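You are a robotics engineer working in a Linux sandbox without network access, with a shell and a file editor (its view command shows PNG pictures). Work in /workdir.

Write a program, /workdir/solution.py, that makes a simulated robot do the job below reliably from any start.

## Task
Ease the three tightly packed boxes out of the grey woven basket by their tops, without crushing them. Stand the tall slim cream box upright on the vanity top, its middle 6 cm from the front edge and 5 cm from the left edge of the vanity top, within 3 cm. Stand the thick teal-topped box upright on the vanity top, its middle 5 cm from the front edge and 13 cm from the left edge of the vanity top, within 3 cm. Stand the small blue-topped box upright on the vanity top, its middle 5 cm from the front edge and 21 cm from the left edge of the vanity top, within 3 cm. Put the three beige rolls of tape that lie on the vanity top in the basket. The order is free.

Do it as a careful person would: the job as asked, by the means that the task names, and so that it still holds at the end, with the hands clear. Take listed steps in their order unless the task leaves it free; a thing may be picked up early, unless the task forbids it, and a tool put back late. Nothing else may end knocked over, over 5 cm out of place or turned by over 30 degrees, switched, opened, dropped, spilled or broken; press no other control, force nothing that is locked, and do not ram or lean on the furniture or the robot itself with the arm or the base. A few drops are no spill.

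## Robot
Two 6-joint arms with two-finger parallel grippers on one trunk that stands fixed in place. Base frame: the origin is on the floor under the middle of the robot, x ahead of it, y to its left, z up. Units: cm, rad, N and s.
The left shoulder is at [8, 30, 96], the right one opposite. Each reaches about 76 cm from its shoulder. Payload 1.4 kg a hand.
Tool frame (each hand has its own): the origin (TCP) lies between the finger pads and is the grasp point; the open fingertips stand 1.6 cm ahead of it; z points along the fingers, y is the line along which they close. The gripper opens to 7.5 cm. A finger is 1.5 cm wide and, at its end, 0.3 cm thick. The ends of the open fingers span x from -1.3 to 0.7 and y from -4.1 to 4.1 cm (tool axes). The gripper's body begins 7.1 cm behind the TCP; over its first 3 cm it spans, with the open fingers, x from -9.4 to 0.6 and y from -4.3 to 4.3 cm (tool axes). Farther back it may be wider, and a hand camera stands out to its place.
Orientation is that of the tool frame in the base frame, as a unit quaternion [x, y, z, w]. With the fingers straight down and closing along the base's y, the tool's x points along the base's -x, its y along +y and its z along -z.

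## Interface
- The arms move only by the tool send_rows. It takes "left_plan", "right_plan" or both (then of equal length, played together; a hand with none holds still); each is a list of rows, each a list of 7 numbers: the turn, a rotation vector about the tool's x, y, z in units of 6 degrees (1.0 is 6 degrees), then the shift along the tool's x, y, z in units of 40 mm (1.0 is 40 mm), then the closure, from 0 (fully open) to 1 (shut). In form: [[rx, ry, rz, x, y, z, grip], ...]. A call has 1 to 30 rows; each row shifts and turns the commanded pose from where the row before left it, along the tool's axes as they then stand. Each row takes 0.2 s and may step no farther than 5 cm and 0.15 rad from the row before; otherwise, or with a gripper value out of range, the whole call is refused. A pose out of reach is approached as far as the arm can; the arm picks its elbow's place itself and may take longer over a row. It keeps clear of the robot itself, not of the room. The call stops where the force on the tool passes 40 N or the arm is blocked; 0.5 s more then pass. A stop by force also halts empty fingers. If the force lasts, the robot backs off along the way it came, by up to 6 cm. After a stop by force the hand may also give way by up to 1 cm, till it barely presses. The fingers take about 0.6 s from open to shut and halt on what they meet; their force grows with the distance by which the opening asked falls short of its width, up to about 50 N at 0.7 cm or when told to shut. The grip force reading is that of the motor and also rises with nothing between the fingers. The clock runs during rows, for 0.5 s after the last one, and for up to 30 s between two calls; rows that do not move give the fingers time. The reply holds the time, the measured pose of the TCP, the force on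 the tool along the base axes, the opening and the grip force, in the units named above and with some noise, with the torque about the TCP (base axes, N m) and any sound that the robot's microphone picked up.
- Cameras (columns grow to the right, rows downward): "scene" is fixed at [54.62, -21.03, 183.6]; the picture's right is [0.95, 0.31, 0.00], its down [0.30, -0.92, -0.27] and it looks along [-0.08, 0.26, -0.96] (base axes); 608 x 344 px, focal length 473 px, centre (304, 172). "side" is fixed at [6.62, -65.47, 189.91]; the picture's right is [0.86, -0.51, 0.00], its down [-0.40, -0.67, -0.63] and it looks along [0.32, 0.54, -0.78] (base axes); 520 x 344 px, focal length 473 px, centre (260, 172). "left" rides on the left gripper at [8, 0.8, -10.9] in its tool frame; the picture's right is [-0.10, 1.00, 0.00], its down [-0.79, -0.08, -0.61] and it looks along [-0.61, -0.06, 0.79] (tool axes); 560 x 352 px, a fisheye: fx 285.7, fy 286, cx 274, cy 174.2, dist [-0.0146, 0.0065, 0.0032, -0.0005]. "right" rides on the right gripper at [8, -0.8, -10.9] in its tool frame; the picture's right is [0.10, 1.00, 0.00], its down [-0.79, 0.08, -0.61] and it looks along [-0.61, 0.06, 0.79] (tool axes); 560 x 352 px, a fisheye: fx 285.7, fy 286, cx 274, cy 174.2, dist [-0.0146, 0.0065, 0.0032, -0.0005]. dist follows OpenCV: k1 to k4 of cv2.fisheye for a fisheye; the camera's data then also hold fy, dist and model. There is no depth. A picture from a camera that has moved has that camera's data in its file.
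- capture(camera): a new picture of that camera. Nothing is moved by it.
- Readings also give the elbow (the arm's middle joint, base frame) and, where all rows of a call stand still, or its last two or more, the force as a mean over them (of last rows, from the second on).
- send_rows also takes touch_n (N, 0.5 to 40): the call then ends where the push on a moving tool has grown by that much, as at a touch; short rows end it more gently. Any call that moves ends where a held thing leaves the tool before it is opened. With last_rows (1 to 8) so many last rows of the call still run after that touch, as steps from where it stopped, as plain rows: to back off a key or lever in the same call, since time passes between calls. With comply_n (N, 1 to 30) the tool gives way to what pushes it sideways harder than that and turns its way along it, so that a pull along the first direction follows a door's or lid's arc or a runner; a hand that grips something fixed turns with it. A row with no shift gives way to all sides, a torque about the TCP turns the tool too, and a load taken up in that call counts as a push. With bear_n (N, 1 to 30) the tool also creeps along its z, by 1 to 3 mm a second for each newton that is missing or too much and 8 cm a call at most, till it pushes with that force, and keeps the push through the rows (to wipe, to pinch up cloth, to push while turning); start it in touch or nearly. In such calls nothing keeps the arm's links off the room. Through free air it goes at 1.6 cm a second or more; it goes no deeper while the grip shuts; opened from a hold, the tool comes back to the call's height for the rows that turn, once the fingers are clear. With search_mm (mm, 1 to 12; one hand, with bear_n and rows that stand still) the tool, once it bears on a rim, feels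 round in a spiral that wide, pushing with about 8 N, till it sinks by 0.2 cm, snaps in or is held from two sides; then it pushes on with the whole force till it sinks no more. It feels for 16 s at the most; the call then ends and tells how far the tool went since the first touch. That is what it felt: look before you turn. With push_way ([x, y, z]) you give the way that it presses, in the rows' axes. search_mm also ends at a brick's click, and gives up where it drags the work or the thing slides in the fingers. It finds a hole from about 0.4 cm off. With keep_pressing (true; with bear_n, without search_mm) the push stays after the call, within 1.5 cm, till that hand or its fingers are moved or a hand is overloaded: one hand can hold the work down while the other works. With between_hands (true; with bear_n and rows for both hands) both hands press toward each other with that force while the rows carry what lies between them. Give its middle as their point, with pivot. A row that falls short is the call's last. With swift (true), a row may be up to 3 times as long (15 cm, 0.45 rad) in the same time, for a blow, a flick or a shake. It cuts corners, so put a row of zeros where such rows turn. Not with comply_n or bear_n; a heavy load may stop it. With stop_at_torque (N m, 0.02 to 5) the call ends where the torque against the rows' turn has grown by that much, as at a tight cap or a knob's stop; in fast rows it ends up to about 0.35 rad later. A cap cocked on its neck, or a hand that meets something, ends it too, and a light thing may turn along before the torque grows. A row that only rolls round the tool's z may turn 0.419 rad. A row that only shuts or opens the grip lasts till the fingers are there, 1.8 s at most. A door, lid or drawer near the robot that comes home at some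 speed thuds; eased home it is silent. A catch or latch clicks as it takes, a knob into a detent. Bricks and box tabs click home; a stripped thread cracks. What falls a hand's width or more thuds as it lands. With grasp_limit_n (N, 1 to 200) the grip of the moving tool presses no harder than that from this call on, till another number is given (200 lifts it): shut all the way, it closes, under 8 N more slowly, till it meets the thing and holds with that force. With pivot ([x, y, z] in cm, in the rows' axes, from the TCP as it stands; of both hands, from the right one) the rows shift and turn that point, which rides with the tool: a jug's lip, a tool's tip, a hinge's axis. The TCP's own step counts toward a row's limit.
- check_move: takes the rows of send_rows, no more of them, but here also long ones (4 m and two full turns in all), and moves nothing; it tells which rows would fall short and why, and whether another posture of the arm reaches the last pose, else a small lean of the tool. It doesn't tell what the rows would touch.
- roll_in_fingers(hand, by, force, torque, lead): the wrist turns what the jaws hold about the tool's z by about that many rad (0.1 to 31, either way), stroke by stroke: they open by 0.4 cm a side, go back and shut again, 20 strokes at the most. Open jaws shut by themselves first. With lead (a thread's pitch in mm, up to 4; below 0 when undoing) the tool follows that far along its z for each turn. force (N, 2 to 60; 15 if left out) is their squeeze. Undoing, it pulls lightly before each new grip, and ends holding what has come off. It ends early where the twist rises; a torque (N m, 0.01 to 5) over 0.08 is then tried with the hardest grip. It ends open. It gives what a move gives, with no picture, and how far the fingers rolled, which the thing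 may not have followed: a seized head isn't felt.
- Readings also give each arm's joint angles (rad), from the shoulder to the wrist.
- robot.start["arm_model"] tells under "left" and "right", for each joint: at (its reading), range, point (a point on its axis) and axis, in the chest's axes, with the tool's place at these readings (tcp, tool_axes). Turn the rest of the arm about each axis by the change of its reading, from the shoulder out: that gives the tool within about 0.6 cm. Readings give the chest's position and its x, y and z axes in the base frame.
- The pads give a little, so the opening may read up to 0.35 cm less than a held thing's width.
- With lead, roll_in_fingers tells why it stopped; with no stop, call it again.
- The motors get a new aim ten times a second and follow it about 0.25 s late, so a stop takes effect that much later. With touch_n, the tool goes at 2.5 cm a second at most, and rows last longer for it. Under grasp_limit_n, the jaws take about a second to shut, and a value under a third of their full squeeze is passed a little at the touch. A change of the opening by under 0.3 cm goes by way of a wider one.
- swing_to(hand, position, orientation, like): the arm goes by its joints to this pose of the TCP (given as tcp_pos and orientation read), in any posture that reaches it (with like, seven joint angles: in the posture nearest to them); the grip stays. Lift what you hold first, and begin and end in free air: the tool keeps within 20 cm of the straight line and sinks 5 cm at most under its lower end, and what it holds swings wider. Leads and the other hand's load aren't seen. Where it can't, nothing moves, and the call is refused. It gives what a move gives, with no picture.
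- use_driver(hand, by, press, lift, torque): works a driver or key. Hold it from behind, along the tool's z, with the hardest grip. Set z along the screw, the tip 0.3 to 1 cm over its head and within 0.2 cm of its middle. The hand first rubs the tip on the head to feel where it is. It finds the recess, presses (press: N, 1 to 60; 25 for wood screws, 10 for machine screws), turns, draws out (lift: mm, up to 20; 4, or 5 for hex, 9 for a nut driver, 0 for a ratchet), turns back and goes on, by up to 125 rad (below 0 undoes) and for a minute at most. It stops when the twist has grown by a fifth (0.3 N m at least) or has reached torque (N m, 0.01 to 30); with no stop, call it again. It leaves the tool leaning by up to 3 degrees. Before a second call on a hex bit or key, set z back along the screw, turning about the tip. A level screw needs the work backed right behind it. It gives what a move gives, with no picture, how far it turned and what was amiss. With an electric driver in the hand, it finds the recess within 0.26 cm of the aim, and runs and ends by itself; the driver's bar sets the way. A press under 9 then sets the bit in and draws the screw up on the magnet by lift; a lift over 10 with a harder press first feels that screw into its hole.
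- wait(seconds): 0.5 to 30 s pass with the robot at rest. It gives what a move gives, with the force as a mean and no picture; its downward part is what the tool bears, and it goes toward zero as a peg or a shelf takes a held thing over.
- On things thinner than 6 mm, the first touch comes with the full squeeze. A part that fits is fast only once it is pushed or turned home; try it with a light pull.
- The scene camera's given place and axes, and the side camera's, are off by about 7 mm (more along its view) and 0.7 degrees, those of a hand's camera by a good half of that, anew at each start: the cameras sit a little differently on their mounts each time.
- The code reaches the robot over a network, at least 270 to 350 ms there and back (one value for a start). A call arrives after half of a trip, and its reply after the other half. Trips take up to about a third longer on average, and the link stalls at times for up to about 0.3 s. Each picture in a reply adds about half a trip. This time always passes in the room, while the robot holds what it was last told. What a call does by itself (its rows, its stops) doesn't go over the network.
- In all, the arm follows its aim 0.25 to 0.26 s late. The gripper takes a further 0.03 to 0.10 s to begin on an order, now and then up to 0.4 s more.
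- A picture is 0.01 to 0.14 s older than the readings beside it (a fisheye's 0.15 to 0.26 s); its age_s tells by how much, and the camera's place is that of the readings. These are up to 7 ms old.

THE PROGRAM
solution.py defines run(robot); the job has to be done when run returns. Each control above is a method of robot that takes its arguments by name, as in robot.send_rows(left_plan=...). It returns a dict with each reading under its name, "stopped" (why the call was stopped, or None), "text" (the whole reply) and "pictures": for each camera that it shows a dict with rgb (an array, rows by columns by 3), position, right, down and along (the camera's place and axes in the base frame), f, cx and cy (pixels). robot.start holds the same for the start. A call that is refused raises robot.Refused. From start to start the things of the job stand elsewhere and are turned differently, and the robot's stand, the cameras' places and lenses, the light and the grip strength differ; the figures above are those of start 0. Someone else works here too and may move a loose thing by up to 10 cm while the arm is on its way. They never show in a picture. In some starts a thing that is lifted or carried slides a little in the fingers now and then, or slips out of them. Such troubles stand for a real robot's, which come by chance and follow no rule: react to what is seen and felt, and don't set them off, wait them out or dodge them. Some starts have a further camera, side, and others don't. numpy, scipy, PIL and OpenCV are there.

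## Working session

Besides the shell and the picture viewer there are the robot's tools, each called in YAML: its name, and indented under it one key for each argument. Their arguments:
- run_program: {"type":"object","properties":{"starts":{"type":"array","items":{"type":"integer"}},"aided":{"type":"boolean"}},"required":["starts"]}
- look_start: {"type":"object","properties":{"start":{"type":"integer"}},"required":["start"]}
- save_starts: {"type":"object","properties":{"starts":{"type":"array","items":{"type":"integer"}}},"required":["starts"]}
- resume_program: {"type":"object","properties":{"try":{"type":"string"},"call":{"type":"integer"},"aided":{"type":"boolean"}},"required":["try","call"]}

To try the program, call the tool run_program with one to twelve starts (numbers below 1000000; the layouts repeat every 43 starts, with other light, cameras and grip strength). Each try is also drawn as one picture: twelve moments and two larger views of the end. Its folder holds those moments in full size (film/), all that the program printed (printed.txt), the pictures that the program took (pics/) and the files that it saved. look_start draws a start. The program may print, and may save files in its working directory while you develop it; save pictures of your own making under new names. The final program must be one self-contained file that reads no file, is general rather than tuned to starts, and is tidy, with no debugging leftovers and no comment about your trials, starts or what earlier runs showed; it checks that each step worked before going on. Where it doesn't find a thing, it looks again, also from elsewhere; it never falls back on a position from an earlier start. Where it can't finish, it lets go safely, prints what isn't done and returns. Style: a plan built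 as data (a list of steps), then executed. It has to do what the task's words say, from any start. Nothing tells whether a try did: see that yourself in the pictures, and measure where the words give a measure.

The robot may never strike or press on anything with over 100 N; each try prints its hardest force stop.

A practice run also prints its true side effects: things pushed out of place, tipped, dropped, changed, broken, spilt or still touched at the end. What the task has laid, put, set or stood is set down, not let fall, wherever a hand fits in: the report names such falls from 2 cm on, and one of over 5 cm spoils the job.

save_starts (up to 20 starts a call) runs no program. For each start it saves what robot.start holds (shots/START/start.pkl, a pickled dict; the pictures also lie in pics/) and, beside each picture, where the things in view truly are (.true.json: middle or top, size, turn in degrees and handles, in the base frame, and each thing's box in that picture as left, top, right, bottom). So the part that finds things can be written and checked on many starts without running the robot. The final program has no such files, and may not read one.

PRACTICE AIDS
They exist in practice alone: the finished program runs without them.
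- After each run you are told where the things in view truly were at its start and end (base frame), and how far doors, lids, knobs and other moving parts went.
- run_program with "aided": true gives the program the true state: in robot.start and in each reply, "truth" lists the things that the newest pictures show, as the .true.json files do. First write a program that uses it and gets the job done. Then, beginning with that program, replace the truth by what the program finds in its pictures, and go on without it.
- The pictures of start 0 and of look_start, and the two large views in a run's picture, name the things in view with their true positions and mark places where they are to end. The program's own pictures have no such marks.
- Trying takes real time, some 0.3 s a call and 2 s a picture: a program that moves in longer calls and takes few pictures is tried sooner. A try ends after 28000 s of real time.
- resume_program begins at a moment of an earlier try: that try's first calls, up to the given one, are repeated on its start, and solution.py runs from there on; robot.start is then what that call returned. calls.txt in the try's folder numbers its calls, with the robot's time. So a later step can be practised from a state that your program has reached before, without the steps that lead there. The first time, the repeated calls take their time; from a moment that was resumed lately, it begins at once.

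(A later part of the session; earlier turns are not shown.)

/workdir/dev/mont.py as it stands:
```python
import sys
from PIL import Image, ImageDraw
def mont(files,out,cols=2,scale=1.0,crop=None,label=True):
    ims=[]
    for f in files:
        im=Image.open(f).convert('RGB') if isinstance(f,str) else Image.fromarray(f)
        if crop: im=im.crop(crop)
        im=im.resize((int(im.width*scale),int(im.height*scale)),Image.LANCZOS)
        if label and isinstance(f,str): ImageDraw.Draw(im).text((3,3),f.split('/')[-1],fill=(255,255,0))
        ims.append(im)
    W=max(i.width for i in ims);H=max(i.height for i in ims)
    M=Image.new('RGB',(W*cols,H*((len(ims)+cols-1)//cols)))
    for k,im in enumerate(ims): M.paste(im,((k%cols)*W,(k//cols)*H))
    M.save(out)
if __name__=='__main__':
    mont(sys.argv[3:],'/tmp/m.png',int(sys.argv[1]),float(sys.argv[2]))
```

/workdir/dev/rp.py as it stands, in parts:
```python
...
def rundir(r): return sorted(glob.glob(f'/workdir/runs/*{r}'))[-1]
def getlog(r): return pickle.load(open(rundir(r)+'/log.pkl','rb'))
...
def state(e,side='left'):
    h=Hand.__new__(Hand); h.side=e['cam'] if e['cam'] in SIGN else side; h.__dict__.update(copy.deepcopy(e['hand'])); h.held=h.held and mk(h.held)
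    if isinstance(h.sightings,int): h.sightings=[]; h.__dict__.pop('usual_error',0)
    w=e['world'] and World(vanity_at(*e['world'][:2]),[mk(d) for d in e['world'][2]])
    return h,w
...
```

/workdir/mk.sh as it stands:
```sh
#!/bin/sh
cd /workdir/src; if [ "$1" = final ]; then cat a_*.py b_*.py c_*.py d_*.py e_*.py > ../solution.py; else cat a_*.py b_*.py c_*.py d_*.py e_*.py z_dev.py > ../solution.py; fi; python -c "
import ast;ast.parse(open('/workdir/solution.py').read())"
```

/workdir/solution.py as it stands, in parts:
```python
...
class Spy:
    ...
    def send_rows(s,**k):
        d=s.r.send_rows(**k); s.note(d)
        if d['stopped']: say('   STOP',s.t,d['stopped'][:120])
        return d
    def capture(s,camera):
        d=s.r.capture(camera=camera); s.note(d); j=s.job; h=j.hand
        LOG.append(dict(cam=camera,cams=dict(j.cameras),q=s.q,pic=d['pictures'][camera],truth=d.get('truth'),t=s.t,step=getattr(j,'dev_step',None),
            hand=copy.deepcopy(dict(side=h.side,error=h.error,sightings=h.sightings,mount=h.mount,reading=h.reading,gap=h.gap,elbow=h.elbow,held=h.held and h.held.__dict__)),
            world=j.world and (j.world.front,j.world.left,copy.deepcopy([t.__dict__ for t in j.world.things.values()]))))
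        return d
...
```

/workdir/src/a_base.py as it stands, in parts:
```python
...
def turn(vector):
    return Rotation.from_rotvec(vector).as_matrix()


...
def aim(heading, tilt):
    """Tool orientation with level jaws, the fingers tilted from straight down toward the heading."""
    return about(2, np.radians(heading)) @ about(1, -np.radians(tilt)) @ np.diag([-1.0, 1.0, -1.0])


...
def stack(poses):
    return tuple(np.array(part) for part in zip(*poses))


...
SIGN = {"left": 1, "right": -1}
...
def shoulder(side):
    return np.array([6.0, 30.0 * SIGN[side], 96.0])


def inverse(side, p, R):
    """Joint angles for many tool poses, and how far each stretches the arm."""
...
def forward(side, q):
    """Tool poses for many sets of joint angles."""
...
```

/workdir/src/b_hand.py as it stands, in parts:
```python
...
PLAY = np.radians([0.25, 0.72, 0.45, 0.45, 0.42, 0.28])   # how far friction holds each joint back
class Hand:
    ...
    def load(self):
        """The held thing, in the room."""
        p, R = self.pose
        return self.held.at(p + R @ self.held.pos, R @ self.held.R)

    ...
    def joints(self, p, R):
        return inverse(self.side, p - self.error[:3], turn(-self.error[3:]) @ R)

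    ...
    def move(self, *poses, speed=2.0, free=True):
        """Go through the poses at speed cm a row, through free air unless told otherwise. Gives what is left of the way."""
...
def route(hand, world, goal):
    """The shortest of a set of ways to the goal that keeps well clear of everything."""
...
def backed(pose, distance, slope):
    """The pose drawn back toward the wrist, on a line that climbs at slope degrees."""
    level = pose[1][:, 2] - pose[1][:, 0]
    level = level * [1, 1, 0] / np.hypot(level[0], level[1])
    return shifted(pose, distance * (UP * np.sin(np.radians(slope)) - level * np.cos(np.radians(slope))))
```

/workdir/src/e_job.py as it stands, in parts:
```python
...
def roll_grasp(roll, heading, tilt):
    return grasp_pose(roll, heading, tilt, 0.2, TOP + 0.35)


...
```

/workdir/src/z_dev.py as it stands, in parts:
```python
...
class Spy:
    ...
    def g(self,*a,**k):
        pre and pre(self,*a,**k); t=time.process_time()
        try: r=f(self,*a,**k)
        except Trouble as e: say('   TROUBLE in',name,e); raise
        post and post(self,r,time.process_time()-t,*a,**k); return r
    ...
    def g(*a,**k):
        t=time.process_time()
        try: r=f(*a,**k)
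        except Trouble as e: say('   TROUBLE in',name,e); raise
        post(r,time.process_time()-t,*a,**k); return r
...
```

View /tmp/m.png

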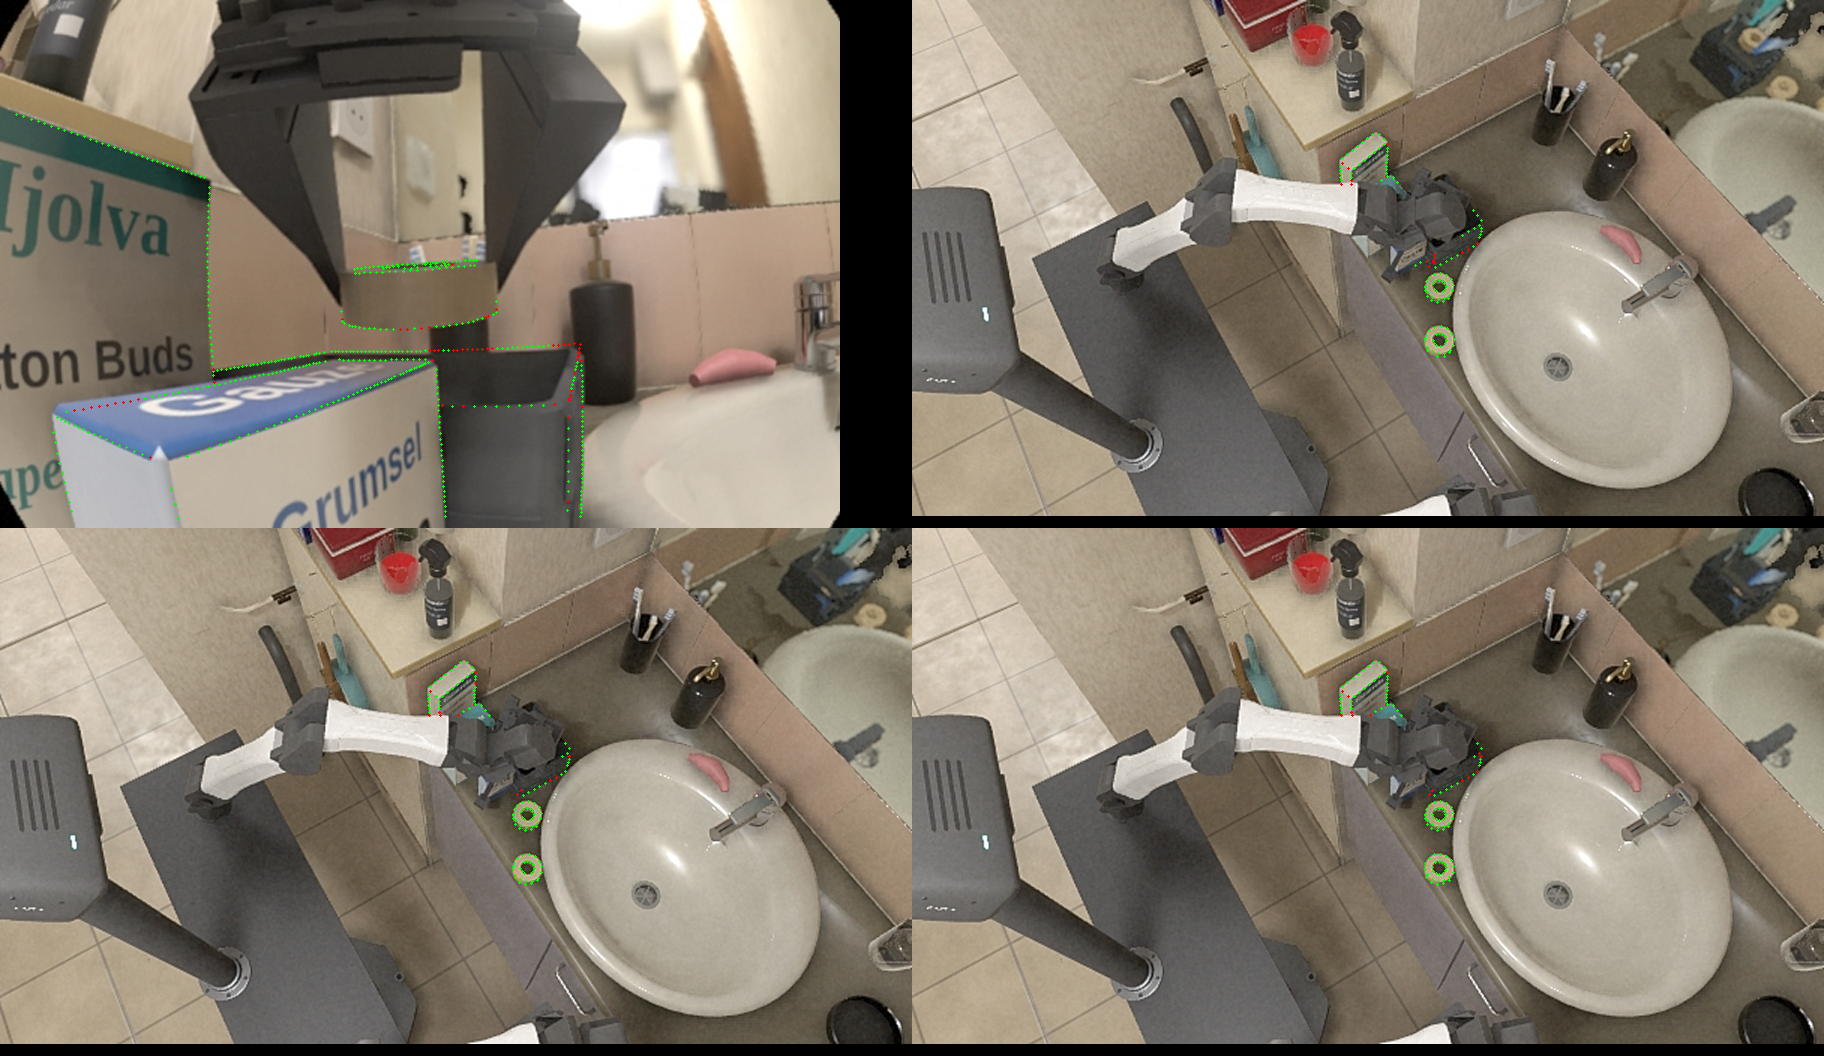

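```bash
cd /workdir && grep -n -E " (27[5-9]|28[0-9]|29[0-9])\." runs/025_start108/calls.txt; cat > /tmp/t26.py <<'EOF'
import sys; sys.path.insert(0,'/workdir/dev')
from rp import *
M=pickle.load(open(rundir('025_start108')+'/moves.pkl','rb'))
Lg=getlog('025_start108')
h,w=state(Lg[73]); m=M[102]; h.sag,h.play=m['sag'],m['play']; h.command=tuple(x[0] for x in forward('left',m['cmd'][None])); h.closure=1-5.9/7.5
goal=backed(roll_grasp(w['roll 3'],-10,50),7.5,65)
rows=[]
h.send=lambda r,**k: rows.extend(r)
way=route(h,w,goal); c=h.command
try: h.move(*way,speed=2.5,free=False)
except Trouble as e: print(e)
for r in rows:
    c=(c[0]+c[1]@np.array(r[3:6])*4,c[1]@turn(np.array(r[:3])*np.radians(6))); print(c[0],inverse('left',*stack([c]))[0][0],inverse('left',*stack([c]))[1])
json.dump(rows,open('/tmp/rows.json','w'))
EOF
python /tmp/t26.py
```

```text
186:186 275.3 s send_rows
187:187 276.4 s send_rows
188:188 277.4 s send_rows
189:189 278.5 s send_rows
190:190 280.5 s send_rows
191:191 282.0 s send_rows
192:192 283.4 s send_rows
193:193 283.8 s capture
194:194 284.3 s capture
195:195 285.1 s capture
196:196 292.9 s send_rows
197:197 294.1 s send_rows
198:198 294.4 s capture
199:199 295.0 s capture
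200:200 299.7 s send_rows
[60.89  5.41 95.43] [0.6  0.97 0.74 0.74 2.39 0.58] [50.03]
[59.12  3.84 96.04] [0.63 0.91 0.81 0.73 2.36 0.58] [49.52]
[57.    2.55 96.41] [0.66 0.86 0.87 0.76 2.34 0.57] [49.12]
[55.23  1.01 97.02] [0.7  0.82 0.9  0.77 2.31 0.57] [48.82]
[53.46 -0.53 97.62] [0.73 0.79 0.93 0.79 2.28 0.56] [48.63]
[51.68 -2.07 98.23] [0.77 0.76 0.94 0.81 2.26 0.56] [48.53]
[50.18 -3.9  99.69] [0.81 0.74 0.91 0.84 2.23 0.56] [48.75]
[ 48.45  -5.5  100.48] [0.84 0.73 0.89 0.87 2.21 0.55] [48.89]
[ 46.65  -7.04 101.08] [0.88 0.72 0.87 0.91 2.18 0.55] [49.08]
[ 44.89  -8.62 101.09] [0.91 0.73 0.84 0.95 2.15 0.55] [49.34]
[ 43.1  -10.16 101.54] [0.95 0.75 0.79 0.99 2.13 0.55] [49.69]
[44.39 -9.96 98.56] [0.93 0.75 0.91 0.87 2.12 0.53] [48.77]
[45.42 -9.93 96.36] [0.91 0.76 0.98 0.77 2.11 0.51] [48.18]
[46.45 -9.9  94.17] [0.89 0.78 1.03 0.69 2.1  0.49] [47.7]
[47.48 -9.86 91.97] [0.88 0.81 1.06 0.61 2.09 0.48] [47.35]
```

```bash
cd /workdir && cat > /tmp/mkprobe.py <<'EOF'
import json,sys
rows=json.load(open('/tmp/rows.json'))
cuts=json.loads(sys.argv[1])
open('/workdir/solution.py','w').write(f'''
rows={rows}
def run(robot):
    a=0
    for b in {cuts}:
        d=robot.send_rows(left_plan=rows[a:b]); a=b
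        print(b,d['time_s'],d['left_tcp_pos'],d['left_joint angles'],d['left_ft_force'],d['stopped'])
        c=robot.capture(camera='side')
        print('   ',[(x['name'][:6],x['centre']) for x in c['truth'] if x['name'][:4] in ('wove','cott','gauz')])
''')
EOF
python /tmp/mkprobe.py "[3,6,9]"
```

```text
(no output)
```

resume_program:
  try: "025_start108"
  call: 195
  aided: true

```text
start 108: the program ran to its end; ended at 292 s after 6 calls; force stops 0; side effects: none; picture: runs/026_start108/film.png
truly, at the start (base frame, cm): scent refill box middle [62.2, 6.2, 94.5], turned 0.0 degrees; vanity top left end top [61.0, 13.5, 85.0], turned -90.0 degrees; cotton buds box middle [62.2, 10.6, 92.8], turned 0.0 degrees; gauze box middle [62.2, 3.3, 90.3], turned 0.0 degrees; plaster tape roll middle [55.5, -2.5, 85.8], turned -90.0 degrees; woven basket middle [62.2, 7.5, 89.4], turned -90.0 degrees; plaster tape roll middle [49.7, -3.5, 85.8], turned -90.0 degrees; plaster tape roll middle [49.7, -11.2, 85.8], turned -6.0 degrees; hand brush middle [40.2, 53.2, 74.8], turned -90.0 degrees; dustpan middle [43.2, 53.2, 73.6], turned -90.0 degrees; hand cream sachet middle [60.0, -60.0, 85.2], turned -90.0 degrees; squeezed toothpaste tube middle [51.9, -69.0, 85.9], turned -90.0 degrees; candle glass middle [54.8, 40.8, 111.7], turned -90.0 degrees; squeezed toothpaste tube cap middle [58.8, -69.0, 86.7], turned -90.0 degrees; first aid tin middle [51.2, 51.8, 111.1], turned -90.0 degrees
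truly, at the end (base frame, cm): scent refill box middle [53.4, 20.9, 94.1], turned 12.0 degrees; vanity top left end top [61.0, 13.5, 85.0], turned -90.0 degrees; cotton buds box middle [48.6, 12.3, 92.4], turned -7.0 degrees; gauze box middle [50.2, 4.0, 89.9], turned -2.0 degrees; plaster tape roll middle [55.3, -3.3, 85.8], turned -83.0 degrees; woven basket middle [58.7, 5.8, 89.4], turned -88.0 degrees; plaster tape roll middle [59.4, 5.4, 86.2], turned -48.0 degrees; plaster tape roll middle [49.7, -11.2, 85.8], turned -6.0 degrees; squeezed toothpaste tube middle [51.9, -69.0, 85.9], turned -90.0 degrees; room spray bottle middle [55.4, 28.3, 117.9], turned -160.0 degrees; squeezed toothpaste tube cap middle [58.8, -69.0, 86.7], turned -90.0 degrees
truly, parts that move: first aid tin lid turns from 0 (shut) to 100 (open) degrees: -0 at the start, -0 to -0 on the way, -0 at the end; soap dispenser pump slides from 0 (shut) to 14 (open) mm: -0 at the start, -0 to -0 on the way, -0 at the end; left vanity door turns from 0 (shut) to 88 (open) degrees: 0 at the start, 0 to 0 on the way, 0 at the end; basin tap lever turns from 0 (shut) to 25 (open) degrees: -0 at the start, -0 to -0 on the way, -0 at the end
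3 286.9 [56.74, 3.02, 95.2] [0.663, 0.876, 0.0, 0.878, 0.768, 2.353, 0.583] [-7.2, 8.4, -4.9] None
    [('cotton', [48.6, 12.3, 92.4]), ('gauze ', [50.2, 4.0, 89.9]), ('woven ', [58.7, 5.8, 89.4])]
6 289.0 [51.63, -2.07, 97.6] [0.771, 0.777, 0.0, 0.932, 0.819, 2.267, 0.567] [3.3, -5.4, -0.6] None
    [('cotton', [48.6, 12.3, 92.4]), ('gauze ', [50.2, 4.0, 89.9]), ('woven ', [58.7, 5.8, 89.4])]
9 290.9 [46.78, -6.98, 100.5] [0.876, 0.731, 0.0, 0.878, 0.901, 2.183, 0.553] [5.3, -7.8, 2.9] None
    [('cotton', [48.6, 12.3, 92.4]), ('gauze ', [50.2, 4.0, 89.9]), ('woven ', [58.7, 5.8, 89.4])]
```

```bash
cd /workdir && ./mk.sh && cat > /tmp/t27.py <<'EOF'
import sys; sys.path.insert(0,'/workdir/dev')
from rp import *
runs=[]
for d in sorted(glob.glob('/workdir/runs/02[2-5]_*/moves.pkl')):
    M=pickle.load(open(d,'rb'))
    if M and 'sag' in M[0]:
        for side in SIGN:
            ms=[m for m in M if m.get('side','left')==side and m['k'].get('free',True) and np.linalg.norm(m['left'])<3]
            for m in ms: m['side']=side; m['way']=np.clip((m['cmd']-m['goal']-m['sag'])/m['play'],-1,1)
            # previous sag/play were those in force
            allm=[m for m in M if m.get('side','left')==side]
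            for a,b in zip(allm,allm[1:]): b['way']=np.clip((b['cmd']-b['goal']-a['sag'])/a['play'],-1,1)
            if len(ms)>20: runs.append((d,ms))
print(len(runs),[len(r[1]) for r in runs])
# per run regression of trailing on way
for d,ms in runs:
    W=np.array([m['way'] for m in ms]); T=np.degrees(np.array([m['cmd']-m['end'] for m in ms])); big=np.degrees(np.abs([m['goal']-m['q0'] for m in ms]))>1.5
    out=[np.linalg.lstsq(np.c_[W[big[:,j],j],np.ones(big[:,j].sum())],T[big[:,j],j],rcond=None)[0] for j in range(6)]
    out2=[np.linalg.lstsq(np.c_[W[~big[:,j],j],np.ones((~big[:,j]).sum())],T[~big[:,j],j],rcond=None)[0] for j in range(6)]
    print(d[14:26],ms[0]['side'][0],np.array(out).T[0],np.array(out).T[1],np.array(out2).T[0])
def sim(a,b,lo,hi,big,P=PLAY):
    E=[];Ln=[]
    for d,ms in runs:
        sag=np.zeros(6); play=P.copy()
        for m in ms:
            short=(m['cmd']-m['end'])-play*m['way']-sag
            q=np.array([m['goal'],m['goal']-short]); p=forward(m['side'],q)[0]; E.append(p[0]-p[1])
            Ln.append(np.linalg.norm(np.diff(forward(m['side'],np.array([m['goal'],m['q0']]))[0],axis=0)))
            sag=np.clip(sag+a*short,-.04,.04); play=np.clip(play+b*short*m['way']*(np.degrees(np.abs(m['goal']-m['q0']))>big),lo*P,hi*P)
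    E=np.array(E);Ln=np.array(Ln); return np.r_[np.sqrt((E[Ln>2]**2).mean(0)),np.percentile(E[Ln>2,2],[1,99]),np.sqrt((E[Ln<=2]**2).mean(0))]
for a in ((.35,.25,.4,2,0),(.35,.25,.4,2,1.5),(.2,.1,.4,2,0),(.2,.1,.4,2,1.5),(.1,.05,.6,2,0),(.35,0,.4,2,0),(.2,0,.4,2,0),(0,0,1,1,0)): print(a,sim(*a))
EOF
python /tmp/t27.py
```

```text
21 [75, 101, 97, 80, 75, 86, 96, 89, 140, 81, 82, 70, 319, 86, 118, 106, 119, 91, 51, 93, 84]
022_start11/ l [0.19 0.7  0.46 0.34 0.4  0.31] [ 0.13  0.04 -0.26 -0.38  0.24 -0.02] [0.19 0.69 0.46 0.12 0.34 0.28]
022_start12/ l [0.24 0.93 0.66 0.48 0.39 0.24] [ 0.01 -0.03 -0.38 -0.14  0.09  0.1 ] [0.19 0.91 0.4  0.14 0.29 0.25]
022_start24/ l [0.14 0.8  0.28 0.28 0.39 0.35] [ 0.03 -0.23  0.04 -0.7   0.08 -0.08] [0.16 0.53 0.25 0.22 0.28 0.2 ]
022_start4/m l [0.25 0.75 0.45 0.29 0.37 0.28] [ 0.02 -0.32 -0.03 -0.33  0.05 -0.02] [0.19 0.67 0.36 0.3  0.33 0.27]
023_start100 l [0.19 0.79 0.46 0.38 0.42 0.26] [-0.1  -0.07 -0.32 -0.47 -0.05 -0.01] [0.16 0.84 0.37 0.28 0.34 0.18]
023_start101 l [0.2  0.94 0.72 0.58 0.33 0.27] [-0.06 -0.32  0.   -0.35  0.13  0.03] [0.16 1.04 0.51 0.37 0.29 0.24]
023_start102 l [0.18 0.78 0.4  0.23 0.39 0.31] [ 0.11 -0.01 -0.5  -0.09  0.13  0.17] [0.12 0.8  0.37 0.18 0.23 0.21]
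023_start103 l [0.2  0.75 0.53 0.3  0.28 0.18] [-0.11 -0.25  0.28 -0.58 -0.03 -0.02] [0.2  0.65 0.4  0.3  0.3  0.2 ]
023_start104 l [0.2  0.72 0.55 0.35 0.38 0.26] [-0.13 -0.33 -0.14 -0.51 -0.13 -0.32] [0.17 0.79 0.39 0.32 0.27 0.25]
023_start105 l [0.17 0.78 0.47 0.45 0.36 0.35] [-0.   -0.33  0.22 -0.65  0.13 -0.09] [0.17 0.67 0.17 0.16 0.27 0.26]
023_start106 l [0.19 0.75 0.63 0.38 0.31 0.25] [ 0.01 -0.11  0.04 -0.6   0.06  0.07] [0.17 0.95 0.21 0.28 0.31 0.2 ]
023_start107 l [0.22 0.81 0.51 0.41 0.42 0.33] [ 0.06 -0.3  -0.2  -0.36  0.   -0.02] [0.18 0.93 0.41 0.42 0.31 0.27]
023_start108 l [0.24 0.53 0.57 0.81 0.46 0.39] [ 0.12  0.16 -0.    1.76 -0.07  1.12] [0.2  0.49 0.51 0.32 0.37 0.3 ]
023_start109 l [0.26 0.7  0.44 0.39 0.36 0.35] [ 0.04 -0.15 -0.07 -0.56  0.08 -0.13] [0.2  0.71 0.44 0.18 0.21 0.28]
024_start101 l [0.21 0.9  0.54 0.32 0.41 0.26] [-0.02  0.39 -1.34  0.61  0.01  0.06] [0.23 1.17 0.53 0.34 0.3  0.16]
024_start104 l [0.22 0.65 0.48 0.41 0.38 0.33] [-0.01 -0.34  0.07  0.09  0.12  0.02] [0.17 0.81 0.44 0.3  0.25 0.27]
024_start108 l [0.19 0.51 0.39 0.46 0.46 0.36] [ 0.06  0.28 -0.21 -0.34  0.2   0.2 ] [0.17 0.59 0.24 0.13 0.34 0.35]
025_start101 l [0.19 0.97 0.79 0.63 0.36 0.23] [-0.01 -0.09 -0.44 -0.12 -0.02  0.06] [0.16 0.99 0.67 0.32 0.21 0.18]
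025_start101 r [0.31 0.74 0.04 0.42 0.5  0.37] [-0.27 -0.76  0.56 -0.03  0.05  0.17] [0.16 0.84 0.3  0.18 0.22 0.18]
025_start104 l [0.23 0.89 0.69 0.49 0.29 0.32] [ 0.03  0.05 -0.83  0.37  0.03  0.38] [0.18 0.9  0.54 0.46 0.26 0.27]
025_start108 l [0.16 0.77 0.59 0.51 0.3  0.4 ] [-0.13  0.08 -0.39 -0.42  0.07 -0.18] [0.14 0.67 0.37 0.34 0.29 0.29]
(0.35, 0.25, 0.4, 2, 0) [ 0.2   0.16  0.47 -1.21  1.13  0.13  0.13  0.39]
(0.35, 0.25, 0.4, 2, 1.5) [ 0.2   0.17  0.48 -1.31  1.23  0.14  0.16  0.43]
(0.2, 0.1, 0.4, 2, 0) [ 0.19  0.15  0.47 -1.14  1.21  0.13  0.14  0.4 ]
(0.2, 0.1, 0.4, 2, 1.5) [ 0.2   0.16  0.49 -1.17  1.28  0.14  0.16  0.43]
(0.1, 0.05, 0.6, 2, 0) [ 0.19  0.14  0.47 -0.95  1.28  0.14  0.15  0.43]
(0.35, 0, 0.4, 2, 0) [ 0.18  0.14  0.42 -1.24  1.18  0.13  0.15  0.43]
(0.2, 0, 0.4, 2, 0) [ 0.18  0.14  0.44 -1.13  1.25  0.13  0.15  0.44]
(0, 0, 1, 1, 0) [ 0.28  0.17  0.59 -0.92  1.75  0.33  0.21  0.69]
```

```bash
cd /workdir && sed -i '/^for a in ((.35/d; /^for d,ms in runs:$/,+4d' /tmp/t27.py && cat >> /tmp/t27.py <<'EOF'
runs=[r for r in runs if '023_start108' not in r[0]]
def sim2(a,P,k,big=1.0):
    E=[];Ln=[]
    for d,ms in runs:
        sag=np.radians([0,-.1,-.15,-.3,0,0])
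        for m in ms:
            p0=forward(m['side'],m['goal'][None])[0][0]; r=np.hypot(*(p0-shoulder(m['side']))[:2])
            play=np.radians(P)*(1+k*np.array([0,1,1,1,0,0])*(r-55)/55)*np.where(np.degrees(np.abs(m['goal']-m['q0']))>1.5,1,big)
            short=(m['cmd']-m['end'])-play*m['way']-sag
            q=np.array([m['goal'],m['goal']-short]); p=forward(m['side'],q)[0]; E.append(p[0]-p[1])
            Ln.append(np.linalg.norm(np.diff(forward(m['side'],np.array([m['goal'],m['q0']]))[0],axis=0)))
            sag=np.clip(sag+a*short,-.04,.04)
    E=np.array(E);Ln=np.array(Ln); return np.r_[np.sqrt((E[Ln>2]**2).mean(0)),np.percentile(E[Ln>2,2],[1,99]),np.sqrt((E[Ln<=2]**2).mean(0))]
for a in (.2,.35):
  for P in ([.25,.72,.45,.45,.42,.28],[.2,.78,.48,.34,.34,.27]):
    for k in (0,.7,1.2):
      for big in (1,.85): print(a,P,k,big,sim2(a,P,k,big))
EOF
python /tmp/t27.py
```

```text
21 [75, 101, 97, 80, 75, 86, 96, 89, 140, 81, 82, 70, 319, 86, 118, 106, 119, 91, 51, 93, 84]
0.2 [0.25, 0.72, 0.45, 0.45, 0.42, 0.28] 0 1 [ 0.13  0.12  0.44 -1.12  1.23  0.11  0.14  0.42]
0.2 [0.25, 0.72, 0.45, 0.45, 0.42, 0.28] 0 0.85 [ 0.13  0.12  0.43 -1.12  1.17  0.11  0.12  0.46]
0.2 [0.25, 0.72, 0.45, 0.45, 0.42, 0.28] 0.7 1 [ 0.13  0.12  0.43 -1.1   1.28  0.11  0.14  0.39]
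0.2 [0.25, 0.72, 0.45, 0.45, 0.42, 0.28] 0.7 0.85 [ 0.13  0.12  0.42 -1.1   1.15  0.11  0.12  0.42]
0.2 [0.25, 0.72, 0.45, 0.45, 0.42, 0.28] 1.2 1 [ 0.14  0.12  0.43 -1.09  1.32  0.11  0.14  0.39]
0.2 [0.25, 0.72, 0.45, 0.45, 0.42, 0.28] 1.2 0.85 [ 0.13  0.12  0.42 -1.09  1.21  0.11  0.12  0.4 ]
0.2 [0.2, 0.78, 0.48, 0.34, 0.34, 0.27] 0 1 [ 0.13  0.11  0.44 -1.15  1.18  0.1   0.12  0.4 ]
0.2 [0.2, 0.78, 0.48, 0.34, 0.34, 0.27] 0 0.85 [ 0.13  0.11  0.43 -1.14  1.09  0.1   0.11  0.43]
0.2 [0.2, 0.78, 0.48, 0.34, 0.34, 0.27] 0.7 1 [ 0.13  0.11  0.43 -1.15  1.27  0.1   0.12  0.39]
0.2 [0.2, 0.78, 0.48, 0.34, 0.34, 0.27] 0.7 0.85 [ 0.13  0.11  0.42 -1.15  1.16  0.1   0.11  0.4 ]
0.2 [0.2, 0.78, 0.48, 0.34, 0.34, 0.27] 1.2 1 [ 0.13  0.11  0.43 -1.14  1.28  0.1   0.12  0.4 ]
0.2 [0.2, 0.78, 0.48, 0.34, 0.34, 0.27] 1.2 0.85 [ 0.13  0.11  0.41 -1.14  1.19  0.1   0.11  0.39]
0.35 [0.25, 0.72, 0.45, 0.45, 0.42, 0.28] 0 1 [ 0.13  0.12  0.42 -1.21  1.17  0.11  0.14  0.41]
0.35 [0.25, 0.72, 0.45, 0.45, 0.42, 0.28] 0 0.85 [ 0.13  0.12  0.41 -1.18  1.09  0.1   0.12  0.46]
0.35 [0.25, 0.72, 0.45, 0.45, 0.42, 0.28] 0.7 1 [ 0.13  0.12  0.41 -1.23  1.16  0.11  0.14  0.38]
0.35 [0.25, 0.72, 0.45, 0.45, 0.42, 0.28] 0.7 0.85 [ 0.13  0.12  0.39 -1.19  1.09  0.1   0.12  0.41]
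0.35 [0.25, 0.72, 0.45, 0.45, 0.42, 0.28] 1.2 1 [ 0.14  0.12  0.41 -1.25  1.25  0.11  0.14  0.38]
0.35 [0.25, 0.72, 0.45, 0.45, 0.42, 0.28] 1.2 0.85 [ 0.13  0.12  0.4  -1.24  1.09  0.1   0.12  0.39]
0.35 [0.2, 0.78, 0.48, 0.34, 0.34, 0.27] 0 1 [ 0.13  0.11  0.43 -1.31  1.13  0.1   0.12  0.38]
0.35 [0.2, 0.78, 0.48, 0.34, 0.34, 0.27] 0 0.85 [ 0.13  0.11  0.42 -1.28  1.05  0.09  0.11  0.42]
0.35 [0.2, 0.78, 0.48, 0.34, 0.34, 0.27] 0.7 1 [ 0.13  0.11  0.41 -1.33  1.2   0.1   0.12  0.37]
0.35 [0.2, 0.78, 0.48, 0.34, 0.34, 0.27] 0.7 0.85 [ 0.13  0.11  0.4  -1.26  1.05  0.09  0.1   0.38]
0.35 [0.2, 0.78, 0.48, 0.34, 0.34, 0.27] 1.2 1 [ 0.14  0.12  0.42 -1.34  1.23  0.1   0.12  0.37]
0.35 [0.2, 0.78, 0.48, 0.34, 0.34, 0.27] 1.2 0.85 [ 0.14  0.12  0.4  -1.33  1.07  0.09  0.1   0.37]
```

```bash
cd /workdir && grep -v -E "look#[0-9]* fixed|plan_" runs/025_start101/log.txt | cut -c1-150 | awk '/== stand_box blue/{f=1} /== stow_roll/{f=0} f'; grep -v -E "look#[0-9]* fixed" runs/025_start104/log.txt | cut -c1-150 | awk '/== stand_box cream/{f=1} /== stand_box teal/{f=0} f' | tail -22; cat > /tmp/t28.py <<'EOF'
import sys; sys.path.insert(0,'/workdir/dev')
from rp import *
Lg=getlog('025_start108'); h,w=state(Lg[80])
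x,y,_=w['basket'].pos+[-24.5,-12,0]; g=(np.array([min(x,w.front-11),y,107]),aim(0,39))
print(g[0],h.joints(*stack([g,h.pose])))
EOF
python /tmp/t28.py
```

```text
== stand_box blue t126
== use left t126
  look#36 t133 at [67.3 -0.6 101.5] err [-0.0 0.0 -0.4] [4.3 0.8 -1.5]  be:0.33 tl:0.59
  look#37 t139 at [69.5 -0.8 97.2] err [-0.1 -0.1 -0.6] [4.4 0.7 -1.5]  be:0.29 bt:0.56 tl:0.62
  look#38 t142 at [71.2 -0.6 94.8] err [-0.0 -0.1 -0.7] [4.5 0.6 -1.4]  bt:0.61 r1:0.21 tl:0.61
  take blue gap 2.34
   STOP 149.3 stopped in row 7 (left hand): the held thing left the tool; the commanded pose is now the measured one
   TROUBLE in move a move was stopped: stopped in row 7 (left hand): the held thing left the tool; the commanded pose is now the measured one
   TROUBLE in stand_box a move was stopped: stopped in row 7 (left hand): the held thing left the tool; the commanded pose is now the measured one
== recover t149
== overview t153
      ~blue [72.4, -0.4, 90.3] 2.0 0
    seek blue 0.71 [72.5 -0.4 89.9] 6
  look#41 t159 at [46.2 1.0 107.1] err [-0.1 0.0 -0.1] [2.6 0.5 -2.5]  bt:0.35 r1:0.54 r2:0.55 r3:0.57 cm:0.57 tl:0.69 be:0.54
== stand_box blue t159
== use left t159
  look#46 t176 at [67.6 -0.7 101.4] err [-0.0 0.1 -0.5] [4.4 0.8 -1.6]  tl:0.59 be:0.42
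  look#47 t183 at [69.8 -1.0 97.9] err [-0.0 0.1 -0.6] [4.6 0.7 -1.4]  bt:0.46 tl:0.58 be:0.21
  look#48 t188 at [71.5 -0.5 94.7] err [0.1 0.1 -0.7] [4.7 0.6 -1.4]  bt:0.64 r1:0.21 tl:0.62
  look#49 t190 at [71.4 -0.6 94.9] err [0.2 0.3 -0.7] [4.7 0.5 -1.4]  bt:0.65 r1:0.18 tl:0.64
  take blue gap 2.3
      ~blue [72.3, -0.3, 97.0] 4.0 0
    load 0.78 depth 1.0 tilt -0 off[0.1 -0.0 -0.4] 0.2s
  look#50 t198 at [71.1 -0.7 101.6] err [-0.0 0.0 -0.4] [4.4 0.7 -1.6]  bt:0.00 tl:0.58
      ~blue [72.4, -0.2, 99.0] 5.0 0
    load 0.76 depth 1.3 tilt 4 off[-0.1 -0.2 0.2] 0.2s
  look#51 t200 at [71.3 -0.5 103.8] err [0.0 0.0 -0.4] [4.3 0.6 -1.7]  tl:0.61
      ~blue [72.4, -0.3, 99.3] 5.0 0
    load 0.77 depth 1.4 tilt 6 off[0.0 -0.2 0.2] 0.2s
  look#52 t202 at [71.3 -0.5 104.1] err [-0.0 0.0 -0.4] [4.2 0.7 -1.7]  tl:0.60
   TROUBLE in stand_box the blue does not clear the rim
== recover t202
== put_down t204
      ~blue [72.5, -0.4, 91.2] 5.0 6
    load 0.00 depth 1.1 tilt -1 off[-0.0 -0.2 0.3] 0.1s
  look#53 t231 at [71.0 -0.6 95.8] err [0.1 0.1 -0.6] [4.7 0.7 -1.4]  bt:0.62 tl:0.62
== overview t236
      ~blue [73.1, -0.5, 90.3] 2.0 0
  look#56 t243 at [46.0 1.0 106.5] err [-0.1 -0.0 -0.1] [2.4 0.7 -2.7]  bt:0.34 r1:0.53 r2:0.54 r3:0.56 cm:0.58 tl:0.68 be:0.59
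== stand_box blue t243
== use left t243
  look#61 t255 at [67.1 -1.0 101.2] err [0.0 -0.0 -0.5] [4.6 0.7 -1.6]  bt:0.10 tl:0.60 be:0.43
  look#62 t261 at [69.3 -0.7 97.3] err [-0.0 0.0 -0.6] [4.6 0.6 -1.4]  bt:0.70 tl:0.61 be:-0.03
  look#63 t267 at [71.0 -0.5 94.9] err [0.3 0.4 -0.4] [4.4 0.6 -1.5]  bt:0.53 r1:0.48 tl:0.59
  look#64 t270 at [70.8 -0.8 94.9] err [0.2 0.4 -0.5] [4.6 0.5 -1.4]  bt:0.58 r1:0.57 tl:0.61
  take blue gap 2.32
   STOP 278.3 stopped in row 7 (left hand): the held thing left the tool; the commanded pose is now the measured one
   TROUBLE in move a move was stopped: stopped in row 7 (left hand): the held thing left the tool; the commanded pose is now the measured one
   TROUBLE in stand_box a move was stopped: stopped in row 7 (left hand): the held thing left the tool; the commanded pose is now the measured one
== recover t278
== overview t282
      ~blue [70.3, 0.0, 90.3] 6.0 0
    seek blue 0.58 [70.6 0.1 89.9] 6
  look#67 t288 at [46.2 0.7 106.7] err [-0.1 0.1 -0.2] [2.4 0.7 -2.7]  bt:0.39 r1:0.51 r2:0.52 r3:0.56 cm:0.58 tl:0.68 be:0.46
== stand_box blue t288
== use left t288
  look#72 t300 at [65.8 -0.9 101.5] err [-0.0 -0.1 -0.4] [4.6 0.7 -1.5]  tl:0.65 be:0.37
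  look#73 t303 at [68.1 -0.2 97.5] err [0.1 0.0 -0.4] [4.9 0.9 -1.5]  bt:0.49 tl:0.70 be:0.21
  look#74 t309 at [69.5 -0.1 94.9] err [0.1 0.0 -0.5] [4.7 0.8 -1.5]  bt:0.46 r1:0.63 tl:0.63 be:0.57
  take blue gap 2.3
      ~blue [70.4, 0.1, 95.9] 8.0 0
    load 0.70 depth 1.3 tilt 2 off[0.1 -0.0 0.1] 0.2s
  look#75 t317 at [69.5 -0.2 100.5] err [0.0 -0.0 -0.5] [4.7 0.7 -1.5]  bt:0.46 tl:0.60
      ~blue [70.3, 0.1, 101.7] 8.0 0
    load 0.76 depth 1.3 tilt 2 off[0.2 0.0 0.0] 0.2s
  look#76 t320 at [69.4 -0.0 106.5] err [0.0 -0.0 -0.3] [4.2 0.6 -1.7]  tl:0.69
      ~blue [62.0, 0.4, 103.2] 8.0 0
    load 0.76 depth 1.2 tilt 1 off[0.1 -0.2 0.2] 0.2s
  look#77 t323 at [60.9 0.2 108.0] err [-0.1 0.1 -0.3] [4.3 0.7 -1.6]  cm:0.68
      ~blue [61.3, 0.4, 92.1] 1.0 1
    load 0.79 depth 0.9 tilt 3 off[0.1 -0.0 -0.0] 0.3s
  look#78 t328 at [60.3 0.4 97.2] err [0.0 0.1 -0.3] [4.5 0.2 -1.2]  bt:0.47 cm:0.63 tl:0.60
      ~blue [61.5, 0.3, 90.6] 0.0 3
    load 0.72 depth 0.8 tilt 2 off[-0.1 -0.2 0.2] 0.2s
  look#80 t331 at [60.3 0.3 95.7] err [0.1 0.3 -0.3] [4.7 -0.1 -1.0]  bt:0.46 r2:0.39 r3:0.58 cm:0.65 tl:0.61
      ~blue [61.8, 0.3, 90.2] 1.0 6
    load 0.73 depth 0.8 tilt -2 off[-0.0 0.0 0.2] 0.3s
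  look#81 t338 at [60.1 0.3 95.1] err [0.0 0.2 -0.4] [4.9 -0.0 -1.2]  bt:0.53 r3:0.23 cm:0.68 tl:0.64
      ~blue [62.1, 0.2, 89.9] -1.0 0
  look#82 t343 at [56.3 0.4 99.2] err [-0.0 0.3 -0.3] [4.5 0.3 -1.2]  bt:0.44 cm:0.72 tl:0.57 be:0.47
    load 0.85 depth 3.3 tilt 1 off[-0.2 0.1 0.1] 0.2s
  look#21 t71 at [70.8 12.0 106.7] err [0.8 -0.6 -2.5] [3.0 4.4 -1.0]  tl:0.76
      ~cream [72.4, 12.9, 104.9] 2.0 1
    load 0.83 depth 3.3 tilt 1 off[-0.5 0.1 0.1] 0.2s
  look#22 t75 at [71.2 12.0 111.8] err [0.8 -0.6 -2.5] [3.0 4.4 -1.0] 
      ~cream [72.4, 12.9, 106.0] 1.0 0
    load 0.84 depth 3.3 tilt 0 off[-0.5 0.2 0.2] 0.2s
  look#23 t77 at [71.2 12.1 113.0] err [0.8 -0.6 -2.5] [3.0 4.4 -1.0] 
      ~cream [61.6, 12.4, 106.6] 1.0 2
    load 0.83 depth 3.4 tilt 1 off[-0.8 0.1 0.2] 0.2s
  look#24 t80 at [60.2 11.3 113.6] err [0.7 -0.5 -2.4] [2.8 4.9 -0.9] 
      ~cream [62.3, 25.1, 96.5] 11.0 1
    load 0.69 depth 3.3 tilt 1 off[-0.6 0.5 -0.0] 0.2s
  look#25 t86 at [61.4 24.1 103.5] err [0.9 -0.7 -2.2] [2.3 4.7 -1.3]  tl:0.60[-0.7 0.3] be:0.69 bt:0.42
      ~cream [62.3, 25.3, 94.6] 12.0 0
    load 0.72 depth 3.3 tilt 0 off[-0.5 0.1 0.1] 0.2s
  look#27 t88 at [61.2 24.1 101.6] err [0.9 -0.7 -2.2] [2.3 4.8 -1.2]  tl:0.45[-0.7 0.2] be:0.62 bt:0.48
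      ~cream [62.6, 25.3, 94.2] 13.0 1
    load 0.75 depth 3.3 tilt -1 off[-0.5 0.1 0.2] 0.2s
  look#28 t94 at [61.3 24.3 101.1] err [0.9 -0.7 -2.3] [2.3 4.7 -0.9]  tl:0.53[-0.6 0.2] be:0.58 bt:0.52
      ~cream [62.8, 25.1, 94.1] 12.0 0
  look#29 t99 at [57.5 23.3 104.7] err [1.0 -0.6 -2.3] [2.5 4.7 -0.8]  tl:0.54[-0.7 0.2] be:0.61 bt:0.36 cm:0.58[-0.6 0.2]
[ 34.11  -5.39 107.  ] (array([[1.04, 0.65, 0.65, 1.52, 2.16, 0.89],
       [0.91, 0.23, 1.28, 1.22, 2.1 , 0.76]]), array([50.57, 44.86]))
```

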